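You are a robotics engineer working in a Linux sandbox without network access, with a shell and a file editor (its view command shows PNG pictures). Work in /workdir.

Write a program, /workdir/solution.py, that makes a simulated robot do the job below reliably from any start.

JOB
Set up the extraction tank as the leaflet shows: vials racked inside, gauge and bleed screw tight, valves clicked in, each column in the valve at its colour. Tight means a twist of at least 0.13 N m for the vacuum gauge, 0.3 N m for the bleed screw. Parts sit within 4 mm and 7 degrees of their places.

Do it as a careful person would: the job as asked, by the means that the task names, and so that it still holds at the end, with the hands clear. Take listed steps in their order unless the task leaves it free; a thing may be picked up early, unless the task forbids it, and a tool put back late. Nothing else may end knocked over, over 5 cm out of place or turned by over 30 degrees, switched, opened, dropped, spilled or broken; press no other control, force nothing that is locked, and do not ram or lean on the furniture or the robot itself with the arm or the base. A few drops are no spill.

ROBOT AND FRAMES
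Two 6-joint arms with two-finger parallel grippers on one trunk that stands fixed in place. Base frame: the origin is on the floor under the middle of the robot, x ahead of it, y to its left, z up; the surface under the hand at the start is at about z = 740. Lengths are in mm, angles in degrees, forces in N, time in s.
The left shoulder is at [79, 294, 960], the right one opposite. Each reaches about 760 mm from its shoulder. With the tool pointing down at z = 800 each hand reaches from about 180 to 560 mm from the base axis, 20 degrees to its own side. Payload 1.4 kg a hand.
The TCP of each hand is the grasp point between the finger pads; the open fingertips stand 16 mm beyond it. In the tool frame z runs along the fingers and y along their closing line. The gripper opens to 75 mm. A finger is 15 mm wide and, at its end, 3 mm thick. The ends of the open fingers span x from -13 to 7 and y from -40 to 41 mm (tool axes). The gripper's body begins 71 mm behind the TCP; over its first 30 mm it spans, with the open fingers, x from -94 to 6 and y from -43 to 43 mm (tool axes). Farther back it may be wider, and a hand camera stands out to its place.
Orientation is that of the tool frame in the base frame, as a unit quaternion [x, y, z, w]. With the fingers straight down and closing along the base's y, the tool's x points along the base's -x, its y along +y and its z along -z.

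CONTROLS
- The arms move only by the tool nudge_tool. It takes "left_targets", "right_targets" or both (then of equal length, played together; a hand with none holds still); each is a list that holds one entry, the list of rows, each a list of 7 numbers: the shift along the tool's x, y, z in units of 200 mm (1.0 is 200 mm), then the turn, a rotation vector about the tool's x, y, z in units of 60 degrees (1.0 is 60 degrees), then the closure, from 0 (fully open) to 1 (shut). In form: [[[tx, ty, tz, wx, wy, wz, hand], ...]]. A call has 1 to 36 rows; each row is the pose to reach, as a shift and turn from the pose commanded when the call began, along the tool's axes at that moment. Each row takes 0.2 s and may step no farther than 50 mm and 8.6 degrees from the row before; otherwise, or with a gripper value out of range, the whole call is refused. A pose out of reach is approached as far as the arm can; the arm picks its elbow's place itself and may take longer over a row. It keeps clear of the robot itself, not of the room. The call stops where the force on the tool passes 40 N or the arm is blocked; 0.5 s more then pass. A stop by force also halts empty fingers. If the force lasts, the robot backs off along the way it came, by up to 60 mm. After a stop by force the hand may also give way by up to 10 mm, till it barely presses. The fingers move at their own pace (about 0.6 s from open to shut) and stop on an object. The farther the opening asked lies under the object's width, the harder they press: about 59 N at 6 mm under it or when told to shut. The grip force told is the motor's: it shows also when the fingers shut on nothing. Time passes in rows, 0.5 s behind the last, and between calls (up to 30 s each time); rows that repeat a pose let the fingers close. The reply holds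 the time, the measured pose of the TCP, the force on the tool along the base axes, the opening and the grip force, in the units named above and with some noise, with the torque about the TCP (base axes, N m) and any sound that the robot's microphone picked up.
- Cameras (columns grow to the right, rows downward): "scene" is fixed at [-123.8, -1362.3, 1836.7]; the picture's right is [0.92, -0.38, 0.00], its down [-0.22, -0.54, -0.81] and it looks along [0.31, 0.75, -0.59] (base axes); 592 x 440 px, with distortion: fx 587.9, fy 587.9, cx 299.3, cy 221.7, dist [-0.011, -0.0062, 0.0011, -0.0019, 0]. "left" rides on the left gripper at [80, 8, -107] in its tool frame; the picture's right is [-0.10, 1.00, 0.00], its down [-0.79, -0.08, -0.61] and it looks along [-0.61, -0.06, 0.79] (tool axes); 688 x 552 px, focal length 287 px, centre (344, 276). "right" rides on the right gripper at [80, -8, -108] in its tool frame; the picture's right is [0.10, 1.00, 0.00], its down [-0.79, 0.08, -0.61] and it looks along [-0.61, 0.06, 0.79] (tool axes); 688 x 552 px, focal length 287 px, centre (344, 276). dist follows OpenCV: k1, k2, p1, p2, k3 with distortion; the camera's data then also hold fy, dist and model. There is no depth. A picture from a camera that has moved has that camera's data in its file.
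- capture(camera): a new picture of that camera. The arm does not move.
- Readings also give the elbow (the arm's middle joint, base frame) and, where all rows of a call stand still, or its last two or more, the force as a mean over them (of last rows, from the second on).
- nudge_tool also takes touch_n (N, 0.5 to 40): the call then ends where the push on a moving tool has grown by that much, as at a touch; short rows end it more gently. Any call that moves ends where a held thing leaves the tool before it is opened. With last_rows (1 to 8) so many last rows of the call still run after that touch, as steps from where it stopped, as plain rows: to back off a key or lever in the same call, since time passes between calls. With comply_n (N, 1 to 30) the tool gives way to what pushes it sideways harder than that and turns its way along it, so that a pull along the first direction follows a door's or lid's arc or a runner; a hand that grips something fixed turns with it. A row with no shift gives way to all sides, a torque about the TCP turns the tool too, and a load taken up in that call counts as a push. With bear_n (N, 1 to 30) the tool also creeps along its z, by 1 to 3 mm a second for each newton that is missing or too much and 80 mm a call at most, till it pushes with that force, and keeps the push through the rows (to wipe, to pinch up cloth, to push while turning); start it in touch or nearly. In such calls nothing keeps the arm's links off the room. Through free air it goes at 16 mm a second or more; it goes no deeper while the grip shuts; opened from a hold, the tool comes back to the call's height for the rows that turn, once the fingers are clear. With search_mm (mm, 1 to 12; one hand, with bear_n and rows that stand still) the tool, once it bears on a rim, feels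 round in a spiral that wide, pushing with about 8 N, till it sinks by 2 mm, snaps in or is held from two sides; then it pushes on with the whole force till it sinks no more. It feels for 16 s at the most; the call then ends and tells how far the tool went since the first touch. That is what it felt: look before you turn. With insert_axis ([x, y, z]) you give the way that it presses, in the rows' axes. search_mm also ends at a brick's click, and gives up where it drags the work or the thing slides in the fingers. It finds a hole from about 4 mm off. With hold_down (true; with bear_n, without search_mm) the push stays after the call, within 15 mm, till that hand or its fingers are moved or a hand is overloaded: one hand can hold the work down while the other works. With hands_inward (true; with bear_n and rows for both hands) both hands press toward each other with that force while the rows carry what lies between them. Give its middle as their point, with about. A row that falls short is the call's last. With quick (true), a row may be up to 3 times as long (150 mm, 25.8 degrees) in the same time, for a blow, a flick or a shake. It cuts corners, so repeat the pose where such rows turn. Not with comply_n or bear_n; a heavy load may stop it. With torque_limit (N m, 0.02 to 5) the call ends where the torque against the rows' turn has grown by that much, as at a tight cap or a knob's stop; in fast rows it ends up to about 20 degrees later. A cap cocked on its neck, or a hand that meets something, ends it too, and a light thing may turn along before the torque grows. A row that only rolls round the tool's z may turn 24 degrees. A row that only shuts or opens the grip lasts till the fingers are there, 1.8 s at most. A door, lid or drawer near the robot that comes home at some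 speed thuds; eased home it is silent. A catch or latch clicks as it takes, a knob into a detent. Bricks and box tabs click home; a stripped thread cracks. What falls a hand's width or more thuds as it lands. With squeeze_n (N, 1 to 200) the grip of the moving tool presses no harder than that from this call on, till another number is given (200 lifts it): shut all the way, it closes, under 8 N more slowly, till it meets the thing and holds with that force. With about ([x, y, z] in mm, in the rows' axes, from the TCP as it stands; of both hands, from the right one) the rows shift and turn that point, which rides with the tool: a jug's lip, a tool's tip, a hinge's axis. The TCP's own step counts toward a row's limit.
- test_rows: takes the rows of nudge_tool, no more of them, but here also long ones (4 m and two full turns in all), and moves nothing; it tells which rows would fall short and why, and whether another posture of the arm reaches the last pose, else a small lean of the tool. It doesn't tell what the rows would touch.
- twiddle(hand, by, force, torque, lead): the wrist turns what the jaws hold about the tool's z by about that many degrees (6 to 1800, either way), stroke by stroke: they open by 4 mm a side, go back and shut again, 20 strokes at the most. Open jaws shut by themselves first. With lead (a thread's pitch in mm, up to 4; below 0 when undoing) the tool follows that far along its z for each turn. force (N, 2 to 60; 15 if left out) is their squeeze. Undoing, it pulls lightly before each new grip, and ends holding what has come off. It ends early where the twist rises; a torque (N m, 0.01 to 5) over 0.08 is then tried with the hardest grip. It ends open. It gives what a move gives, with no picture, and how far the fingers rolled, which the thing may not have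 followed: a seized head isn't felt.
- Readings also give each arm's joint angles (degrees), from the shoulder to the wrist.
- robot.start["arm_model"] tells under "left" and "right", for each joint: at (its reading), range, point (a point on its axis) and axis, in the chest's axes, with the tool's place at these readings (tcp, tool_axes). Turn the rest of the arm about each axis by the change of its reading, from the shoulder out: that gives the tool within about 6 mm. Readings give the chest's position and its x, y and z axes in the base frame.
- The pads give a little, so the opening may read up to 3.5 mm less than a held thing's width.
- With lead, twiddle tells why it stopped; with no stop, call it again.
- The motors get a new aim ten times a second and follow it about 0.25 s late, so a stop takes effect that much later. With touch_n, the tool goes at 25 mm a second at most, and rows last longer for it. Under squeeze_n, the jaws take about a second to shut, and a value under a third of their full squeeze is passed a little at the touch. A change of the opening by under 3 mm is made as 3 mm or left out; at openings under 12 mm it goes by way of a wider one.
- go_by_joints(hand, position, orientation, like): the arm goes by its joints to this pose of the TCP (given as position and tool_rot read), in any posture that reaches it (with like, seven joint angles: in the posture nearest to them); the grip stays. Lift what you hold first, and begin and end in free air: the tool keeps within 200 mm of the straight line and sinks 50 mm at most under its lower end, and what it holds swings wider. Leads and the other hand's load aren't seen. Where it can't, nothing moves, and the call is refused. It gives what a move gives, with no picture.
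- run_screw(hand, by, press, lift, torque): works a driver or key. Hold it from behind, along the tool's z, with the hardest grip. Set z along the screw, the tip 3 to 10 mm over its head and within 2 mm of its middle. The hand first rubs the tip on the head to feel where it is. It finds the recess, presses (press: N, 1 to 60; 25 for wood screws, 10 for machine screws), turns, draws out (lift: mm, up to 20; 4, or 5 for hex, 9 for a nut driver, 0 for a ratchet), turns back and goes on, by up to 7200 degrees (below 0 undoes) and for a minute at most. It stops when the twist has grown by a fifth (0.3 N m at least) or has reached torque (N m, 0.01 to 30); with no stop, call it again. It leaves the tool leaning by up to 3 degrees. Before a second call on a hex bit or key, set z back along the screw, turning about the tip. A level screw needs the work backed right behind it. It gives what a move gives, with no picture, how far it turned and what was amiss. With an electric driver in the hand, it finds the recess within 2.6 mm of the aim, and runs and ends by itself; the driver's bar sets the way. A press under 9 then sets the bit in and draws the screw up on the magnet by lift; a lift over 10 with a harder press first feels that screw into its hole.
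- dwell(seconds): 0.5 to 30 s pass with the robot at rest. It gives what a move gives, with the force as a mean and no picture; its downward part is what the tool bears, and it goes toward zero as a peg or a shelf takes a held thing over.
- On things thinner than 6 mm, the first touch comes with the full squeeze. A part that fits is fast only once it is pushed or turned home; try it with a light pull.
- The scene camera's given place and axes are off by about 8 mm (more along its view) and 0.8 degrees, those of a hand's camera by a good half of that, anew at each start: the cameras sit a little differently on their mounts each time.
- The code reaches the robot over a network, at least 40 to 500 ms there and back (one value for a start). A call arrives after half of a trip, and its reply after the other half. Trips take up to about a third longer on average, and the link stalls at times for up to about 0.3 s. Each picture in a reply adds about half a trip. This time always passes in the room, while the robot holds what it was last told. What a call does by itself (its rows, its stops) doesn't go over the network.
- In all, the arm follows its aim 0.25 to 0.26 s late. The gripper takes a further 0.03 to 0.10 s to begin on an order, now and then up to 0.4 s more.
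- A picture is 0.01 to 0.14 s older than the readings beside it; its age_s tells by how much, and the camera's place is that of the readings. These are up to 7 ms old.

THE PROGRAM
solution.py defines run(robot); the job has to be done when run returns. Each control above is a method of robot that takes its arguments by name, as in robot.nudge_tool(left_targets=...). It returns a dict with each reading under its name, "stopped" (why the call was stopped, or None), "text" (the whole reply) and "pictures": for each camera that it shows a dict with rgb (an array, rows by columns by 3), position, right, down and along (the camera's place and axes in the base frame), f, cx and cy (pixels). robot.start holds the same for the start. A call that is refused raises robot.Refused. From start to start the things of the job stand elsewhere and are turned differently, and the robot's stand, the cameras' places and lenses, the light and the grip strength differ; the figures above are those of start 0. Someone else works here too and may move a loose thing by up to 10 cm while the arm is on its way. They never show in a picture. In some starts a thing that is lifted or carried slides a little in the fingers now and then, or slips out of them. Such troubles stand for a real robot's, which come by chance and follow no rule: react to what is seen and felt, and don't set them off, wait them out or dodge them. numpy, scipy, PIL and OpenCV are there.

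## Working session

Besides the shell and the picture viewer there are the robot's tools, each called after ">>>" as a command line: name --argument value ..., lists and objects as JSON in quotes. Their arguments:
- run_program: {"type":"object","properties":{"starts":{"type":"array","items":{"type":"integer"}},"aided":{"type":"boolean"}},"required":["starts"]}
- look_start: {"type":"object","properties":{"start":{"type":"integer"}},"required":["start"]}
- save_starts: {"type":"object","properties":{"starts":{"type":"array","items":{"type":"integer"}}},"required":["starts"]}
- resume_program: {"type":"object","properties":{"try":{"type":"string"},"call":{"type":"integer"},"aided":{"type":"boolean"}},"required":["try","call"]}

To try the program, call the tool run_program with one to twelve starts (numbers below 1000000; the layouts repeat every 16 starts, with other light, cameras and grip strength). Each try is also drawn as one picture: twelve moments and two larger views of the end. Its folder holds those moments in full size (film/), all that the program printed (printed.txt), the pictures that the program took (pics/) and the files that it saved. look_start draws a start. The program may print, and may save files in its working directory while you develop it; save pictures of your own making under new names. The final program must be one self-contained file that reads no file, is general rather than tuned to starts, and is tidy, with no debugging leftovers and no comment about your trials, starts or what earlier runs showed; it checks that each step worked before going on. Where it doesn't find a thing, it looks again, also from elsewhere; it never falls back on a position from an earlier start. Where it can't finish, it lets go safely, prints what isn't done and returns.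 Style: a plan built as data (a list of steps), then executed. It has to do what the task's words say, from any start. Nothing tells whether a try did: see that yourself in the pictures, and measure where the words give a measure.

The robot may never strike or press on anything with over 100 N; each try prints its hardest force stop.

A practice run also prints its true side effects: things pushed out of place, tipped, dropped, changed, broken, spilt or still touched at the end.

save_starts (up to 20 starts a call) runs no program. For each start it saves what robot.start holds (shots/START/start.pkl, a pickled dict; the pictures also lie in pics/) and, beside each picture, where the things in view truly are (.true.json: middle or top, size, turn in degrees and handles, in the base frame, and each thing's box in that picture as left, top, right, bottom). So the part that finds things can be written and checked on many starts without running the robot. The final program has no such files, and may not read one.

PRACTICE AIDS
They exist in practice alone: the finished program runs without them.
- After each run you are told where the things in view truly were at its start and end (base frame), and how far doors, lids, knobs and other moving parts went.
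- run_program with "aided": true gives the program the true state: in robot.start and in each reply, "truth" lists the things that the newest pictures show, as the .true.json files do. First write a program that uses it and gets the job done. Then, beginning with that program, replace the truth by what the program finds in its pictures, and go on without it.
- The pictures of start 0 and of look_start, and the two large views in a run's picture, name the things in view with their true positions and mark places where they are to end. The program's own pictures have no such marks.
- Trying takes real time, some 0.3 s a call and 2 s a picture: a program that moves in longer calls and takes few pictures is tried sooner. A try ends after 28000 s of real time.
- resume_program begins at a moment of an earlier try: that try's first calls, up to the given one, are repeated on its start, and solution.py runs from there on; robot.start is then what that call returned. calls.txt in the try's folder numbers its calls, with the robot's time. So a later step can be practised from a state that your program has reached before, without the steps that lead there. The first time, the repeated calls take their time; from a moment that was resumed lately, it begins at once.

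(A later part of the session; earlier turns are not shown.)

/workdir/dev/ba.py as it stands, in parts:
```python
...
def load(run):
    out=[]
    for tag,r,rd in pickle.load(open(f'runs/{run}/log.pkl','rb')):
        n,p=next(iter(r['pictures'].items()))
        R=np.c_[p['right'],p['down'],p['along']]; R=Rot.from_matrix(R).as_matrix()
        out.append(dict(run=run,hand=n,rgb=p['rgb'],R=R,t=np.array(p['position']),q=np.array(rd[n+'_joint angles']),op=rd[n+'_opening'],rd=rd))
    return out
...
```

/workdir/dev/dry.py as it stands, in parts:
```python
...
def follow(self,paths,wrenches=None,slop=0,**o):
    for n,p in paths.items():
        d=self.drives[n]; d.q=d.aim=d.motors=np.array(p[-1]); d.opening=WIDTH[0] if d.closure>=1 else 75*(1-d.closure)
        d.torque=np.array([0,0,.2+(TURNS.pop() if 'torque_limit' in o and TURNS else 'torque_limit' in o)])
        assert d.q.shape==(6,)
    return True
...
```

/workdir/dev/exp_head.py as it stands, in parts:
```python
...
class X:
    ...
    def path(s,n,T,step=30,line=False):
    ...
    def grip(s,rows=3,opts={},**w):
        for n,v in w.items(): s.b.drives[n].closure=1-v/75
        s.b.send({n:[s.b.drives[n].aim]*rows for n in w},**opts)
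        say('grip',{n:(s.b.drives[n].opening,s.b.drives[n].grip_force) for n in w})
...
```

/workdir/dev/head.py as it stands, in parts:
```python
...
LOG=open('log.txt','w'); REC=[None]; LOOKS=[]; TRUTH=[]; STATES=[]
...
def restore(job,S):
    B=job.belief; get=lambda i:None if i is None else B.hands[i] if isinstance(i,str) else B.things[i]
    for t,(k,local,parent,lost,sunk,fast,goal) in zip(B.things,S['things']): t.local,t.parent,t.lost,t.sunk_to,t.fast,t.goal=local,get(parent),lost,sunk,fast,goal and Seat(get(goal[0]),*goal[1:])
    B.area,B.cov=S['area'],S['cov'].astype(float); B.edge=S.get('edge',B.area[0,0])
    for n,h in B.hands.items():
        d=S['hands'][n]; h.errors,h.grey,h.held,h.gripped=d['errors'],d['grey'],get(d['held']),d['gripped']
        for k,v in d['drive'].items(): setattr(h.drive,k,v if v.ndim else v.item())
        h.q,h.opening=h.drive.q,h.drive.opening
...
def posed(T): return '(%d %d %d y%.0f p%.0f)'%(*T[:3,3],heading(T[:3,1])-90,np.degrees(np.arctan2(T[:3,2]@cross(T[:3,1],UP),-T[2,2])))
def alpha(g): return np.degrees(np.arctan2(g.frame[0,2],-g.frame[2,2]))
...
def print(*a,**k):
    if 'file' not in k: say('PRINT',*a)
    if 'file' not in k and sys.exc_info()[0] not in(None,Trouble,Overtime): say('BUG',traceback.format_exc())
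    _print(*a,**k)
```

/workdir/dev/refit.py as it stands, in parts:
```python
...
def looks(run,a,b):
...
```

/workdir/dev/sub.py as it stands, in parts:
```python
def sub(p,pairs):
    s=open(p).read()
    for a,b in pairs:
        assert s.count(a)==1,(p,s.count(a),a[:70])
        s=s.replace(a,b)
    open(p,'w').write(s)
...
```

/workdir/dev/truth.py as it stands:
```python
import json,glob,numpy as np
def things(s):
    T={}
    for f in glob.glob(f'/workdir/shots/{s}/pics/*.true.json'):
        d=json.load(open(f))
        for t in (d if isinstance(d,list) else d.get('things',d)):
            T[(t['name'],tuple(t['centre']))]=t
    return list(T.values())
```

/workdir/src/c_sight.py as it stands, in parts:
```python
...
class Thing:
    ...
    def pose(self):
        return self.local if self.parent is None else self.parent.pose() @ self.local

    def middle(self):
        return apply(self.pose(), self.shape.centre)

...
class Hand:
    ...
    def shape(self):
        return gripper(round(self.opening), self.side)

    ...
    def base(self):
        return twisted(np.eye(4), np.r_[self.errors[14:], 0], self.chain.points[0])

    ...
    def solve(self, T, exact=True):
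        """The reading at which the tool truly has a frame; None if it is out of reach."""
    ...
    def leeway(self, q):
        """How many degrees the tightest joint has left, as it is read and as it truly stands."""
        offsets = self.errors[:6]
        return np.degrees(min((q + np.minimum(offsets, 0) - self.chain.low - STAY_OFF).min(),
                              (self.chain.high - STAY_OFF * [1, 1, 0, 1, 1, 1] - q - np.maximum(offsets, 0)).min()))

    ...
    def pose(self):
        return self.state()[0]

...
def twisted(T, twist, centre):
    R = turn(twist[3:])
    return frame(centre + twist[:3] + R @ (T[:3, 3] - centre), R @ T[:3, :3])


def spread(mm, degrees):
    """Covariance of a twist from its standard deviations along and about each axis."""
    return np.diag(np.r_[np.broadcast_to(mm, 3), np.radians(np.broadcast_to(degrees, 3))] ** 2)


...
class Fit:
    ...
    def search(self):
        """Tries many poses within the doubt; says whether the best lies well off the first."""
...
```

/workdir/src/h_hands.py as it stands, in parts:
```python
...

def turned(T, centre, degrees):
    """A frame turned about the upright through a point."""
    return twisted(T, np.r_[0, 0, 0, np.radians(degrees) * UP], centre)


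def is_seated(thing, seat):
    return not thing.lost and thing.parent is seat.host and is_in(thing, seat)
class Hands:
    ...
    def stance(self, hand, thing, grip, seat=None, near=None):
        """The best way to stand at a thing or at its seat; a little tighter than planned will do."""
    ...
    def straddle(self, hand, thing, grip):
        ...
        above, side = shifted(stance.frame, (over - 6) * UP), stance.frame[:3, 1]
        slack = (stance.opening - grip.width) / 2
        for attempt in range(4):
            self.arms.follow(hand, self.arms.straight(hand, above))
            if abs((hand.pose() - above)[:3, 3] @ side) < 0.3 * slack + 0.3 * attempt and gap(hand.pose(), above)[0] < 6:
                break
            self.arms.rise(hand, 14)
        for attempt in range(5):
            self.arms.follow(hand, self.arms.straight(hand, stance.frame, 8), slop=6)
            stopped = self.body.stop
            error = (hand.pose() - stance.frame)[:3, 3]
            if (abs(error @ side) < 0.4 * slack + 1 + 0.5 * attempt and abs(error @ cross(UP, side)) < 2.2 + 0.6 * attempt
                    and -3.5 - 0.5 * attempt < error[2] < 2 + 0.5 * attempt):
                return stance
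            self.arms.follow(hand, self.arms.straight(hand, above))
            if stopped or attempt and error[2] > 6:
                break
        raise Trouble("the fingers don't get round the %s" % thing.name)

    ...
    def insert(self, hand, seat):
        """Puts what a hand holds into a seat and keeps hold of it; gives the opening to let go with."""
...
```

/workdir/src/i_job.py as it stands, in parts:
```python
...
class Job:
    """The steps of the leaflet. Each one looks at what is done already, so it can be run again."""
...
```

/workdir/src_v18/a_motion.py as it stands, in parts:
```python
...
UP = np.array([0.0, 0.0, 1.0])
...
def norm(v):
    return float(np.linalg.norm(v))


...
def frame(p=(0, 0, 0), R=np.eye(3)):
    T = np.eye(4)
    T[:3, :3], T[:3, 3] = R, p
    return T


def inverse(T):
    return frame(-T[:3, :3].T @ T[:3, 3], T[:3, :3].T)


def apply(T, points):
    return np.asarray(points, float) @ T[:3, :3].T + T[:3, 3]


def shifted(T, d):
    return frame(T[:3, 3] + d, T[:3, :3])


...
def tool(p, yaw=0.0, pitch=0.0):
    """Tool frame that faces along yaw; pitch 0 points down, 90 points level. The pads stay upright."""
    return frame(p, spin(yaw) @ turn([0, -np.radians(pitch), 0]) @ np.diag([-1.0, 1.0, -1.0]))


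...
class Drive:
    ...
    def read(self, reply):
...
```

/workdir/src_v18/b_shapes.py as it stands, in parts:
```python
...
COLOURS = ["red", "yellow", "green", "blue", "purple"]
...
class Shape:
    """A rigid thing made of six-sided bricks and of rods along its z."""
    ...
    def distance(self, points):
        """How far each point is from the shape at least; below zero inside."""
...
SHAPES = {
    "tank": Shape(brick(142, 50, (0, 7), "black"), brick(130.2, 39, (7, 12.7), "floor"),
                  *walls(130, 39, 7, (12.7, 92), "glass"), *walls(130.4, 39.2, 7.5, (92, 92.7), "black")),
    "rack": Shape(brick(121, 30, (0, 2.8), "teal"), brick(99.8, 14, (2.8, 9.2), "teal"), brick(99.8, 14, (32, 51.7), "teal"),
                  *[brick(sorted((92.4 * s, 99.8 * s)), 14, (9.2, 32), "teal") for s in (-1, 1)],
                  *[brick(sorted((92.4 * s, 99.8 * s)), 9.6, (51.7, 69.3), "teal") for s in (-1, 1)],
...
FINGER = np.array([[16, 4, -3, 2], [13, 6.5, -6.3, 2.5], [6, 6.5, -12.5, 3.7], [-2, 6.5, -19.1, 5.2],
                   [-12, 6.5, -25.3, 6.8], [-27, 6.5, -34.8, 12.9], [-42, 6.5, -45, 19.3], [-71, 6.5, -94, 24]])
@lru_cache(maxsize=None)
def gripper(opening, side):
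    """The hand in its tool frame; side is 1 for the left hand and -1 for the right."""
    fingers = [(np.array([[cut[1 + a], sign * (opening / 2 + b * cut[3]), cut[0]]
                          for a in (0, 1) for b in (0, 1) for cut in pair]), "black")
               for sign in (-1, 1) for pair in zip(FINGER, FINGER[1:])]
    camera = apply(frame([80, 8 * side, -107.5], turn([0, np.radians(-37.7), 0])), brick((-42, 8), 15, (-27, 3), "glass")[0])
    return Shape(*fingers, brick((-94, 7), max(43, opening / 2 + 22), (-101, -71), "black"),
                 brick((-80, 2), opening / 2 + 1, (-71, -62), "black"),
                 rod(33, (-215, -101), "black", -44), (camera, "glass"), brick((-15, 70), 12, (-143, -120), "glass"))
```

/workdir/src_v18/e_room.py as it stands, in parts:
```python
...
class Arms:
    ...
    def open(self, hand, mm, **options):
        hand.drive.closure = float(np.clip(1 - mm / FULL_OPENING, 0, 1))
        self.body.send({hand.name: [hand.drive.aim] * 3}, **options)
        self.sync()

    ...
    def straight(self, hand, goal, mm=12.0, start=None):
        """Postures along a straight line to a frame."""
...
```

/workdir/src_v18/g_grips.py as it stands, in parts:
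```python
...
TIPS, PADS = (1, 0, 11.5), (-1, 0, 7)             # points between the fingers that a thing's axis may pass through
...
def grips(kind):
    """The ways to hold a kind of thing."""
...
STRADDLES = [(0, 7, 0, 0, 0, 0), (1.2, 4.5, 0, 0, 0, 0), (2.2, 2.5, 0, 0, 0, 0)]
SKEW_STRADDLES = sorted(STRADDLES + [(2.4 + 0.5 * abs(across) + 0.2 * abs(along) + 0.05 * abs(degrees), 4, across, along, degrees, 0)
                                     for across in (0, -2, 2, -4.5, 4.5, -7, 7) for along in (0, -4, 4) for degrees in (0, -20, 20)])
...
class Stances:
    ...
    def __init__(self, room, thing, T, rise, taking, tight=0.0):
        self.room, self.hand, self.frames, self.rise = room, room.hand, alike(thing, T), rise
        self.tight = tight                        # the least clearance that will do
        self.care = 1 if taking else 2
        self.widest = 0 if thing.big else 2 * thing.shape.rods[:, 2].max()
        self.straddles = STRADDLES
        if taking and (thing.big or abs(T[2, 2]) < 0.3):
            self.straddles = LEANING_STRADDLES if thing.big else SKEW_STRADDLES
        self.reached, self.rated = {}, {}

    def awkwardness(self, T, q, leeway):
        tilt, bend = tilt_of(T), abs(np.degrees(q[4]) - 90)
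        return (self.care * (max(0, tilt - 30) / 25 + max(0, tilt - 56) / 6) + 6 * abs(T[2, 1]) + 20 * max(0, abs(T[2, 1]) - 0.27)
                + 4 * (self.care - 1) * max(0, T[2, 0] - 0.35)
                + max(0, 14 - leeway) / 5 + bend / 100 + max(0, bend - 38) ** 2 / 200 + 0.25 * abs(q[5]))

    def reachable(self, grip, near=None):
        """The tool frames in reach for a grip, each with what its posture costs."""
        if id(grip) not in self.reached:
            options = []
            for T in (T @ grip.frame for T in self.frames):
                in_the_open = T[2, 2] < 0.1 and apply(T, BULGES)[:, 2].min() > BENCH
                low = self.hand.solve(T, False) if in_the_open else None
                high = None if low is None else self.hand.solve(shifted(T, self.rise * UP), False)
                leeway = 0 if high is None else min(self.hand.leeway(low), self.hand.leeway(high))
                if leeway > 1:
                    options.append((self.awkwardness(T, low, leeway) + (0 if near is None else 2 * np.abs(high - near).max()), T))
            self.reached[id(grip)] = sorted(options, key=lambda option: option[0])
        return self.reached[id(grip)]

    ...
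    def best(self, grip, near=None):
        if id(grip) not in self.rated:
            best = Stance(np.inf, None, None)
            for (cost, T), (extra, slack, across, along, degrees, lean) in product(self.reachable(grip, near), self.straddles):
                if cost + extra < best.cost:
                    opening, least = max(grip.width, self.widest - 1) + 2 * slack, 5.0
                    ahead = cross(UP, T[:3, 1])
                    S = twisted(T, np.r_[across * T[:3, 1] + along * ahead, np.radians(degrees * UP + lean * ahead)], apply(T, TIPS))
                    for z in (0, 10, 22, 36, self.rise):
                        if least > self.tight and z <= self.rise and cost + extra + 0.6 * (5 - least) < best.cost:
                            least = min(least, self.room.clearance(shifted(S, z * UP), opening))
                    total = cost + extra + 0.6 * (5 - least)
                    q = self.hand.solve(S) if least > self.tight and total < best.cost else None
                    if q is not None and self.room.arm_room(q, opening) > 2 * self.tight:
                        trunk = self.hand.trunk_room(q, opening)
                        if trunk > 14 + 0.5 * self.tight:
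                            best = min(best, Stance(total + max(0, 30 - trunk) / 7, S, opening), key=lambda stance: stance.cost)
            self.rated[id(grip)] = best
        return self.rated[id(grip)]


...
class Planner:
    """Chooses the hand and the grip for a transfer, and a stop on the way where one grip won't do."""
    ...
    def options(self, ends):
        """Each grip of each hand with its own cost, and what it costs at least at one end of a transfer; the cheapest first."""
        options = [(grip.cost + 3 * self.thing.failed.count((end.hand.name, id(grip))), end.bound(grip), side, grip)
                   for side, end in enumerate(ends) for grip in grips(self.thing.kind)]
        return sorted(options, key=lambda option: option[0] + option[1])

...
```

View /workdir/v/a.png

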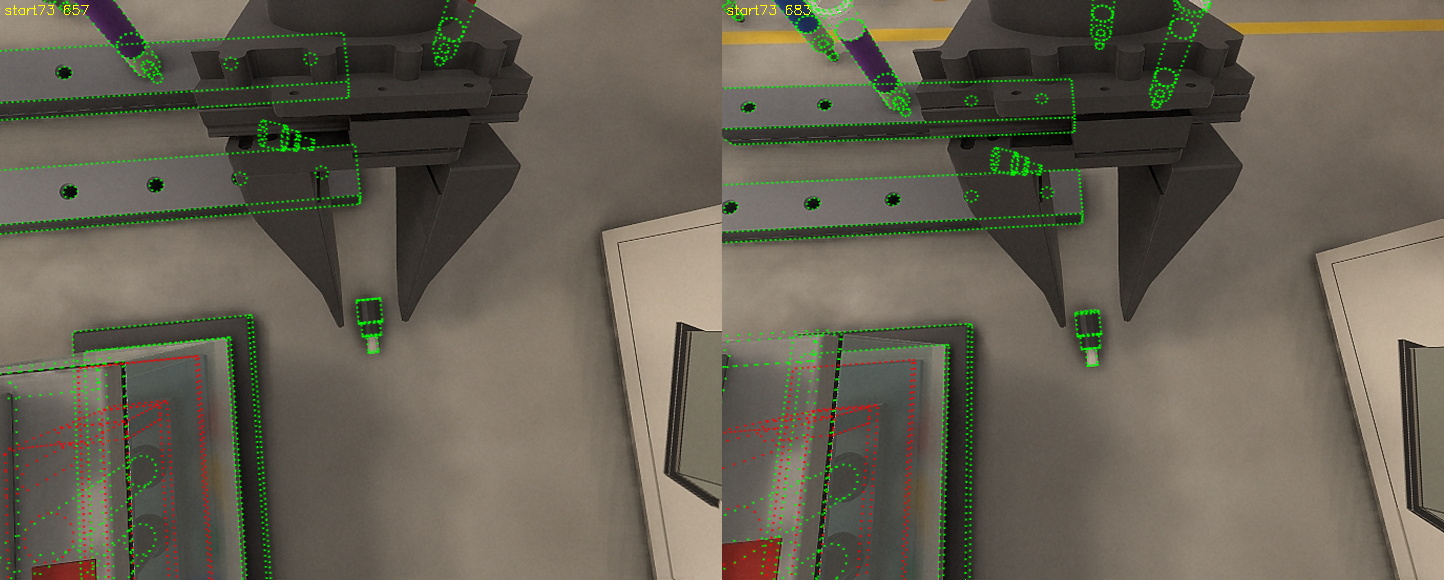

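```bash
cd /workdir; export OPENBLAS_NUM_THREADS=1; cat > dev/t_hull.py <<'E'
from rep import *
import re
def fingers(F,opening):
    return Shape(*[(np.array([[cut[1+a],sign*(opening/2+b*cut[3]),cut[0]] for a in(0,1) for b in(0,1) for cut in pair]),"black") for sign in(-1,1) for pair in zip(F,F[1:])])
H=FINGER.copy(); H[1:,2]=np.interp(-H[1:,0],[-13,71],[-6.3,-94]); HX=H.copy()
H[:,3]=np.maximum(H[:,3],np.interp(-H[:,0],[-16,42],[2,19.3]))
rows=[]
for run in sorted(os.listdir('runs')):
    if run[:3] not in('013','014','015','018') or not os.path.exists(f'runs/{run}/looks.pkl'): continue
    L=pickle.load(open(f'runs/{run}/looks.pkl','rb')); plan=None
    for line in open(f'runs/{run}/log.txt'):
        m=re.search(r' (?:plan|upright) (\w+)',line)
        if m: plan=m[1]
        m=re.match(r' *(\d+) +\d+ +straddle \((\S+) (\S+) (\S+) y(\S+) p(\S+)\) err \[(.*)\] open (\d+)',line)
        if not m: continue
        call=int(m[1]); p=np.array([float(m[k]) for k in(2,3,4)]); p=p+.5*np.sign(p); err=np.array(m[7].split(),float)
        T=tool(p+err,float(m[5]),float(m[6])); l=[l for l in L if l['call']<=call][-1]
        things=sorted(l['things'],key=lambda t:(t[0]!=plan,norm(apply(t[1],SHAPES[t[0]].centre)-p)))[1:]
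        d=[]
        for F in (FINGER,HX,H):
            S=fingers(F,float(m[8])); d.append(min((S.distance(apply(inverse(T)@W,SHAPES[k].cloud)).min(),k) for k,W,_ in things if norm(W[:3,3]-p)<260) if any(norm(W[:3,3]-p)<260 for k,W,_ in things) else (99,''))
        rows.append((d[2][0],d[1][0],d[0][0],d[2][1],run,call,plan,float(m[6]),err))
print(len(rows))
for r in sorted(rows,key=lambda r:r[0])[:45]: print('hull %.1f hullx %.1f vis %.1f'%r[:3],*r[3:])
E
python dev/t_hull.py
```

```text
1152
hull -10.4 hullx -10.4 vis -5.1 lid 014_start36 660 valve 29.0 [-1.   0.9  0.6]
hull -7.1 hullx -7.1 vis -7.1 tank 018_start66 938 valve 13.0 [0.8 0.8 0.2]
hull -3.2 hullx -3.2 vis -3.2 lid 018_start69 670 valve 14.0 [0.4 0.5 0.9]
hull -2.5 hullx -0.7 vis -0.7 strip 015_start50 591 valve -25.0 [ 1.4 -0.2  1.6]
hull -2.4 hullx -2.4 vis 6.7 red 015_start50 673 valve 13.0 [-2.7  1.8 -0.9]
hull -1.4 hullx 0.8 vis 2.4 strip 018_start66 612 valve -24.0 [ 1.4 -0.6  1.2]
hull -1.4 hullx -1.4 vis -1.4 lid 018_start70 591 valve 44.0 [ 0.2 -0.7  2.4]
hull -1.2 hullx 0.1 vis 0.1 valve 013_start24 825 valve 30.0 [-0.7  1.4 -1.9]
hull -1.0 hullx 1.7 vis 2.5 strip 014_start34 496 valve -24.0 [-2.   0.4  0.2]
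hull -0.9 hullx -0.9 vis -0.9 lid 015_start58 765 valve 29.0 [-0.4  0.5  1.8]
hull -0.8 hullx 1.5 vis 1.5 strip 013_start18 525 valve -15.0 [-1.   1.1 -0.1]
hull -0.7 hullx 0.7 vis 3.2 valve 018_start74 606 valve -25.0 [ 1.  -0.7  1.3]
hull -0.4 hullx 1.4 vis 1.7 strip 018_start75 718 valve -14.0 [-0.1 -0.3 -0.9]
hull -0.4 hullx 2.6 vis 4.8 strip 013_start17 687 valve -23.0 [-2.1 -2.1  0.5]
hull -0.4 hullx 1.3 vis 1.3 strip 018_start66 548 valve -14.0 [-1.1  0.1  0.4]
hull -0.3 hullx -0.3 vis 10.3 valve 015_start40 628 valve -36.0 [3.3 0.1 2.2]
hull -0.2 hullx 1.8 vis 1.8 strip 015_start43 848 valve -9.0 [-2.2 -0.1 -0.3]
hull 0.0 hullx 1.4 vis 1.4 strip 018_start87 749 valve 44.0 [ 0.8  0.9 -0.1]
hull 0.1 hullx 2.3 vis 2.3 strip 014_start23 899 valve 45.0 [-0.6  0.9  0.3]
hull 0.1 hullx 1.6 vis 1.6 strip 015_start44 793 valve -5.0 [-1.8  1.   0.8]
hull 0.2 hullx 1.7 vis 1.7 strip 015_start45 624 valve -10.0 [-0.4 -0.   0.2]
hull 0.2 hullx 1.2 vis 5.5 strip 018_start74 568 valve -24.0 [-2.5  0.5  2.1]
hull 0.3 hullx 0.3 vis 0.3 tank 015_start57 791 valve 29.0 [ 1.  -0.3  2.2]
hull 0.3 hullx 0.3 vis 2.1 strip 014_start28 726 valve -15.0 [-1.7  0.1  0.8]
hull 0.4 hullx 0.4 vis 0.4 strip 018_start83 567 valve -1.0 [-0.3  2.4 -1.8]
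hull 0.4 hullx 0.4 vis 3.4 strip 015_start58 709 valve -24.0 [ 0.9 -0.4  3.3]
hull 0.5 hullx 2.3 vis 4.6 strip 015_start58 847 valve -28.0 [-1.3 -1.1  1.4]
hull 0.5 hullx 2.2 vis 2.2 strip 015_start63 653 valve 13.0 [1.6 0.6 1.1]
hull 0.5 hullx 0.5 vis 0.5 valve 015_start43 75 valve 44.0 [ 1.1 -0.8  1. ]
hull 0.8 hullx 0.8 vis 0.8 strip 013_start24 1025 valve 30.0 [-2.2 -2.9 -4.1]
hull 0.9 hullx 2.5 vis 2.5 strip 014_start29 650 valve -13.0 [-0.  -0.3 -0.2]
hull 0.9 hullx 3.2 vis 3.2 strip 015_start44 705 valve 44.0 [1.7 0.6 0.9]
hull 1.1 hullx 2.1 vis 2.1 strip 013_start19 618 valve -1.0 [3.2 1.7 1.2]
hull 1.2 hullx 1.2 vis 1.7 strip 015_start43 281 valve 25.0 [0.7 1.8 1.4]
hull 1.2 hullx 1.3 vis 10.4 yellow 013_start22 831 valve 0.0 [-0.1  0.2  1.5]
hull 1.5 hullx 1.5 vis 1.5 strip 015_start57 831 valve 31.0 [1.  0.3 0.1]
hull 1.6 hullx 1.6 vis 1.6 strip 018_start75 657 valve -24.0 [0.8 1.6 1.3]
hull 1.6 hullx 1.6 vis 3.9 strip 014_start36 604 valve -12.0 [0.5 0.1 1.1]
hull 1.7 hullx 1.7 vis 2.1 strip 018_start66 54 valve 40.0 [0.2 0.1 0.4]
hull 1.7 hullx 1.7 vis 1.7 lid 013_start17 928 valve 0.0 [-0.5  0.1 -1.5]
hull 1.7 hullx 2.9 vis 2.9 strip 014_start27 643 valve -36.0 [-0.4  0.4  1.9]
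hull 1.8 hullx 3.7 vis 3.7 strip 018_start73 742 valve 29.0 [-1.4  0.4 -0. ]
hull 1.8 hullx 1.8 vis 1.8 strip 018_start68 621 valve 40.0 [-0.2  0.2  0.2]
hull 1.8 hullx 1.8 vis 3.1 strip 014_start37 797 valve -1.0 [-0.6  0.8  1.7]
hull 2.0 hullx 2.0 vis 2.0 lid 013_start17 761 valve 0.0 [1.2 0.3 0.5]
```

```bash
cd /workdir; export OPENBLAS_NUM_THREADS=1; cat > /tmp/h2.py <<'E'
import sys; sys.path.insert(0,'/workdir/dev')
from rep import *
import re,collections
exec(open('/workdir/dev/t_hull.py').read().split('rows=[]')[0].split('import re')[1])
seen=collections.defaultdict(list)
for run in sorted(os.listdir('runs')):
    if run[:3] not in('014','015','018'): continue
    for line in open(f'runs/{run}/log.txt'):
        m=re.search(r' plan (\w+) .* a(\S+) w\d+ \[(.*?)\]',line)
        if m: key=('col' if m[1] in COLOURS else m[1],int(m[2]),round(float(m[3].split()[2])))
        if ' upright ' in line: key=None
        m=re.search(r'grasp (\S+)/',line)
        if m and key: seen[key].append(float(m[1]))
for kind in('red','vial','valve','gauge','screw'):
  for g in grips(kind):
    c=apply(inverse(g.frame),SHAPES[kind].cloud); a,b=(-fingers(F,round(g.width)).distance(c).min() for F in(FINGER,HX))
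    key=('col' if kind=='red' else kind,round(np.degrees(np.arctan2(g.frame[0,2],-g.frame[2,2]))),round(apply(g.frame,PADS)[2]))
    if abs(a-b)>.5 and b>.9 or (kind=='red' and key in seen): print(key,'vis %.1f hull %.1f'%(a,b),sorted(seen.get(key,[]))[::max(1,len(seen.get(key,[]))//9)],len(seen.get(key,[])))
E
python /tmp/h2.py
```

```text
('col', -105, 57) vis -0.2 hull -0.2 [15.0] 1
('col', -90, 58) vis -0.2 hull -0.2 [18.6] 1
('col', -45, 62) vis 0.8 hull 0.8 [18.9] 1
('col', -38, 62) vis 1.3 hull 1.3 [18.9] 1
('col', -15, 64) vis 2.0 hull 2.0 [18.8] 1
('col', 15, 60) vis 1.9 hull 1.9 [17.6, 18.0, 18.2, 18.4, 18.6, 18.9] 6
('col', 30, 60) vis 2.0 hull 2.0 [17.6, 17.8, 18.0, 18.1, 18.2, 18.3, 18.4, 18.5, 18.6, 18.9] 55
('col', 30, 65) vis 2.0 hull 2.0 [18.8, 19.2] 2
('col', 45, 60) vis 2.0 hull 2.0 [17.6, 17.8, 17.8, 17.8, 17.9, 18.0, 18.0, 18.1, 18.2, 18.4, 18.4, 18.5, 18.5, 18.6, 18.6, 18.7] 16
('col', 45, 65) vis 1.5 hull 1.5 [18.8] 1
('col', 120, 60) vis 1.1 hull 1.5 [18.8] 1
('col', -90, 43) vis -0.2 hull -0.2 [14.4] 1
('col', -38, 47) vis -0.2 hull -0.2 [15.0, 15.0] 2
('col', -30, 45) vis 0.4 hull 0.4 [15.1, 15.1, 15.4] 3
('col', -15, 49) vis 0.7 hull 0.7 [14.3, 16.8, 17.2] 3
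('col', 15, 45) vis 2.0 hull 2.0 [16.6] 1
('col', 30, 45) vis 2.0 hull 2.0 [16.6, 17.2] 2
('col', 55, 45) vis 1.5 hull 2.0 [] 0
('col', 65, 49) vis 0.2 hull 0.8 [18.0] 1
('col', -90, 30) vis -0.2 hull -0.2 [15.0] 1
('col', -38, 34) vis -0.2 hull -0.2 [14.4, 15.0, 15.0] 3
('col', -30, 32) vis -0.2 hull -0.2 [15.3] 1
('col', -30, 35) vis -0.2 hull -0.2 [15.1] 1
('col', -15, 32) vis 0.4 hull 0.4 [14.4, 14.6, 14.7, 14.8, 15.0, 15.1, 15.1, 15.2, 15.3, 15.3, 15.4] 31
('col', 45, 32) vis 1.5 hull 2.0 [] 0
('col', 45, 37) vis 1.5 hull 2.0 [] 0
('col', 55, 32) vis -0.2 hull 1.5 [16.3, 16.5, 16.6, 16.7, 16.7] 5
('col', 55, 36) vis -0.2 hull 1.1 [16.5, 16.9, 17.2, 17.2, 17.3] 5
('col', 105, 33) vis -0.2 hull -0.2 [14.7] 1
('col', 120, 32) vis -0.2 hull -0.2 [14.8] 1
```

```bash
cd /workdir; export OPENBLAS_NUM_THREADS=1; cat > /tmp/p2.py <<'E'
import sys; sys.path.insert(0,'/workdir/dev')
from sub import *
sub('src/b_shapes.py',[('''def gripper(opening, side):
    """The hand in its tool frame; side is 1 for the left hand and -1 for the right."""
''','''def gripper(opening, side, seen=False):
    """The hand in its tool frame; side is 1 for the left hand and -1 for the right.

    The fingers' backs are seen to be hollow, but take up room as if they were straight."""
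    cuts = FINGER.copy()
    if not seen:
        cuts[1:, 2] = np.interp(-FINGER[1:, 0], -FINGER[[1, -1], 0], FINGER[[1, -1], 2])
'''),('for pair in zip(FINGER, FINGER[1:])]','for pair in zip(cuts, cuts[1:])]')])
sub('src/c_sight.py',[('return gripper(round(self.opening), self.side)','return gripper(round(self.opening), self.side, True)')])
E
python /tmp/p2.py; cat > dev/st.py <<'E'
"""job_at(run, step): the present source with the belief of an earlier run at a step"""
import sys,pickle,glob,os
sys.path.insert(0,'/workdir/dev')
src=''.join(open(f).read() for f in sorted(glob.glob('/workdir/src/*.py')))
open('/tmp/all2.py','w').write(src); os.chdir('/tmp'); exec(compile(src,'/tmp/all2.py','exec')); exec(compile(open('/workdir/dev/head.py').read(),'head','exec')); LOG=sys.stdout; print=_print
class Fake:
    def __init__(s,st): s.start=st
def job_at(run,part):
    S=[s for n,s in pickle.load(open(f'/workdir/runs/{run}/states.pkl','rb')) if part in n][0]
    job=Job(Fake(pickle.load(open(f'/workdir/runs/{run}/calls.pkl','rb'))[0])); restore(job,S); return job
E
cat > /tmp/f1.py <<'E'
exec(open('/workdir/dev/st.py').read())
job=job_at('018_start69','valve 5'); B=job.belief; v=max(job.parts['valve'],key=lambda t:t.middle()[0]); print(v.middle(),v.pose()[:3,2]*10,B.area)
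h=B.hands['left']; print(np.degrees(h.chain.low),np.degrees(h.chain.high),h.chain.points,h.chain.wrist,h.errors[14:17])
for dx in (0,10):
  v.local=shifted(v.local,[dx,0,0]); P=Planner(B,v); S=P.source[0]; print('dx',dx)
  for g in grips('valve'):
    r=S.reachable(g)
    if r:
        b=S.best(g); print('a%.0f w%.0f'%(alpha(g),g.width),apply(g.frame,PADS),len(r),'bound %.1f best %.1f'%(r[0][0],b.cost),b.opening,b.frame is not None and (posed(b.frame),'roll %.0f'%np.degrees(np.arcsin(b.frame[2,1])),np.degrees(h.solve(b.frame)),h.leeway(h.solve(b.frame))))
c=v.middle()
for pitch in (30,45,52,60):
  print(pitch,[(yaw,round(np.degrees(q[2]-h.chain.low[2]))) for yaw in range(-100,60,10) for q in [h.chain.solve(inverse(h.base())@tool(c,yaw,pitch)@frame(np.negative(TIPS)))] if q is not None])
E
python /tmp/f1.py
```

```text
[695.4  35.4 747. ] [-2.2  9.8 -0.1] [[ 307.  -583.4]
 [ 710.8  176.5]]
[-148.   -88.    13.8  -88.     2.  -118. ] [173. 118. 175.  88. 178. 118.] [[  60.   300.   919.1]
 [  77.4  290.2  960. ]
 [ 127.3  262.4 1217.8]
 [ 345.6  140.4 1250.8]
 [ 380.9  120.7 1177.3]
 [ 346.6  139.4 1141.5]] [ -44.    -0.  -166.3] [ 2.4  0.1 -2.3]
dx 0
a-45 w14 [ 0.   0.  25.5] 1 bound 7.0 best inf None False
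a-45 w14 [ 4.6  0.  27.3] 1 bound 7.0 best 16.6 22.4 ('(692 50 757 y-57 p45)', 'roll 25', array([ 21.1,  75.5,  47.6,   6. ,  77.6, -44.2]), np.float64(23.452396453761214))
a-38 w14 [ 0.   0.  25.5] 1 bound 7.4 best inf None False
a-38 w14 [ 4.3  0.  27.8] 1 bound 7.4 best 17.8 22.4 ('(692 47 756 y-57 p52)', 'roll 25', array([ 19.9,  73.3,  56.3,  -5.8,  72. , -43.7]), np.float64(32.144161352132336))
a55 w14 [-2.5  0.  29.7] 1 bound 9.4 best inf None False
a90 w32 [-4.6  1.8 16.1] 1 bound 3.3 best inf None False
dx 10
a-45 w14 [ 4.6  0.  27.3] 1 bound 8.8 best 18.4 22.4 ('(702 50 757 y-57 p45)', 'roll 25', array([ 20.8,  79.3,  39.5,  10.2,  77.3, -44.4]), np.float64(15.381865268684791))
a-38 w14 [ 0.   0.  25.5] 1 bound 8.0 best inf None False
a-38 w14 [ 4.3  0.  27.8] 1 bound 7.4 best 17.8 22.4 ('(702 47 756 y-57 p52)', 'roll 25', array([ 19.5,  76.2,  50.1,  -2.5,  71.7, -44. ]), np.float64(25.946888492238372))
a55 w14 [-2.5  0.  29.7] 1 bound 9.3 best inf None False
30 []
45 []
52 [(-40, 13), (-30, 22), (-20, 24), (-10, 19)]
60 [(-50, 26), (-40, 36), (-30, 41), (-20, 42), (-10, 39), (0, 32), (10, 17)]
```

```bash
cd /workdir; export OPENBLAS_NUM_THREADS=1; cat > /tmp/p3.py <<'E'
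import sys; sys.path.insert(0,'/workdir/dev')
from sub import *
T='''def turned(T, centre, degrees):
    """A frame turned about the upright through a point."""
    return twisted(T, np.r_[0, 0, 0, np.radians(degrees) * UP], centre)


'''
sub('src/h_hands.py',[(T,''),
('''            self.arms.follow(hand, self.arms.straight(hand, stance.frame, 8), slop=6)
            stopped = self.body.stop
            error = (hand.pose() - stance.frame)[:3, 3]
''','''            self.arms.follow(hand, self.arms.straight(hand, stance.frame, 8), slop=6)
            error = (hand.pose() - stance.frame)[:3, 3]
            beyond = hand.solve(shifted(stance.frame, -0.7 * error))
            if error[2] > 2 + 0.5 * attempt and beyond is not None and not self.body.stop:
                self.arms.follow(hand, [beyond], slop=0)                 # a joint may have stuck short of its aim
            stopped, error = self.body.stop, (hand.pose() - stance.frame)[:3, 3]
''')])
sub('src/c_sight.py',[('def spread(mm, degrees):',T+'def spread(mm, degrees):')])
sub('src/g_grips.py',[
('''        self.straddles = STRADDLES
''','''        self.straddles, self.skews = STRADDLES, [0]
'''),
('''else SKEW_STRADDLES
''','''else SKEW_STRADDLES
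            self.skews += [-28, 28] * (thing.kind == "valve")            # for more reach; the pads turn it square
'''),
('''            for T in (T @ grip.frame for T in self.frames):
''','''            for T, skew in product((T @ grip.frame for T in self.frames), self.skews):
                T = turned(T, apply(T, TIPS), skew) if skew else T
'''),
('''                    options.append((self.awkwardness(T, low, leeway) + (0 if near is None else 2 * np.abs(high - near).max()), T))
''','''                    way = 0 if near is None else np.abs(high - near).max()
                    options.append((self.awkwardness(T, low, leeway) + 2 * way + abs(skew) / 4, T, skew))
'''),
('''            for (cost, T), (extra, slack, across, along, degrees, lean) in product(self.reachable(grip, near), self.straddles):
                if cost + extra < best.cost:
                    opening, least = max(grip.width, self.widest - 1) + 2 * slack, 5.0
''','''            for (cost, T, skew), (extra, slack, across, along, degrees, lean) in product(self.reachable(grip, near), self.straddles):
                if cost + extra < best.cost and not (skew and extra):
                    opening, least = max(grip.width, self.widest - 1) + 2 * slack + abs(skew) / 7, 5.0
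''')])
E
python /tmp/p3.py; sed -i 's/^for dx in (0,10)/for dx in (0,10,18)/' /tmp/f1.py; python /tmp/f1.py | tail -n +9 | cut -c1-200
```

```text
dx 0
a-45 w14 [ 0.   0.  25.5] 3 bound 7.0 best inf None False
a-45 w14 [ 4.6  0.  27.3] 3 bound 7.0 best 16.6 22.4 ('(692 50 757 y-57 p45)', 'roll 25', array([ 21.1,  75.5,  47.6,   6. ,  77.6, -44.2]), np.float64(23.452396453761214))
a-38 w14 [ 0.   0.  25.5] 4 bound 7.4 best inf None False
a-38 w14 [ 4.3  0.  27.8] 4 bound 7.4 best 10.5 32.4 ('(687 51 754 y-50 p52)', 'roll 0', array([ 16.4,  81.9,  34. ,  15.3,  62.4, -23.9]), np.float64(9.873148620061192))
a55 w14 [-2.5  0.  29.7] 1 bound 9.4 best inf None False
a90 w32 [-4.9  0.5 16.1] 1 bound 8.1 best inf None False
a90 w32 [-4.6  1.8 16.1] 2 bound 3.3 best inf None False
dx 10
a-45 w14 [ 0.   0.  25.5] 1 bound 13.6 best inf None False
a-45 w14 [ 4.6  0.  27.3] 2 bound 8.8 best 18.4 22.4 ('(702 50 757 y-57 p45)', 'roll 25', array([ 20.8,  79.3,  39.5,  10.2,  77.3, -44.4]), np.float64(15.381865268684791))
a-38 w14 [ 0.   0.  25.5] 3 bound 8.0 best inf None False
a-38 w14 [ 4.3  0.  27.8] 3 bound 7.4 best 17.8 22.4 ('(702 47 756 y-57 p52)', 'roll 25', array([ 19.5,  76.2,  50.1,  -2.5,  71.7, -44. ]), np.float64(25.946888492238372))
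a55 w14 [-2.5  0.  29.7] 1 bound 9.3 best inf None False
a90 w32 [-4.9  0.5 16.1] 1 bound 8.1 best inf None False
a90 w32 [-4.6  1.8 16.1] 1 bound 8.5 best inf None False
dx 18
a-38 w14 [ 0.   0.  25.5] 1 bound 14.0 best inf None False
a-38 w14 [ 4.3  0.  27.8] 1 bound 14.0 best inf None False
a90 w32 [-4.9  0.5 16.1] 1 bound 10.4 best inf None False
a90 w32 [-4.6  1.8 16.1] 1 bound 8.5 best inf None False
30 []
45 []
52 []
60 [(-40, 21), (-30, 28), (-20, 30), (-10, 27), (0, 15)]
```

```bash
cd /workdir; ls; ls runs | tail -30; wc -l src/*.py; cat dev/build.sh
```

```text
dev
old
pics
runs
shots
solution.py
src
src_ctx3
src_v10
src_v12
src_v13
src_v14
src_v15
src_v18
start0
v
014_start47
015_start35
015_start38
015_start39
015_start40
015_start43
015_start44
015_start45
015_start46
015_start50
015_start57
015_start58
015_start63
016_start35
016_start39
016_start67
016_start71
017_start39
018_start64
018_start65
018_start66
018_start68
018_start69
018_start70
018_start73
018_start74
018_start75
018_start79
018_start83
018_start87
   307 src/a_motion.py
   188 src/b_shapes.py
   515 src/c_sight.py
   280 src/d_search.py
   178 src/e_room.py
   427 src/f_eyes.py
   228 src/g_grips.py
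   552 src/h_hands.py
   195 src/i_job.py
  2870 total
#!/bin/bash
cd /workdir; cat src/*.py "$@" > solution.py; python -c "import ast;ast.parse(open('solution.py').read())"; wc -l solution.py
```

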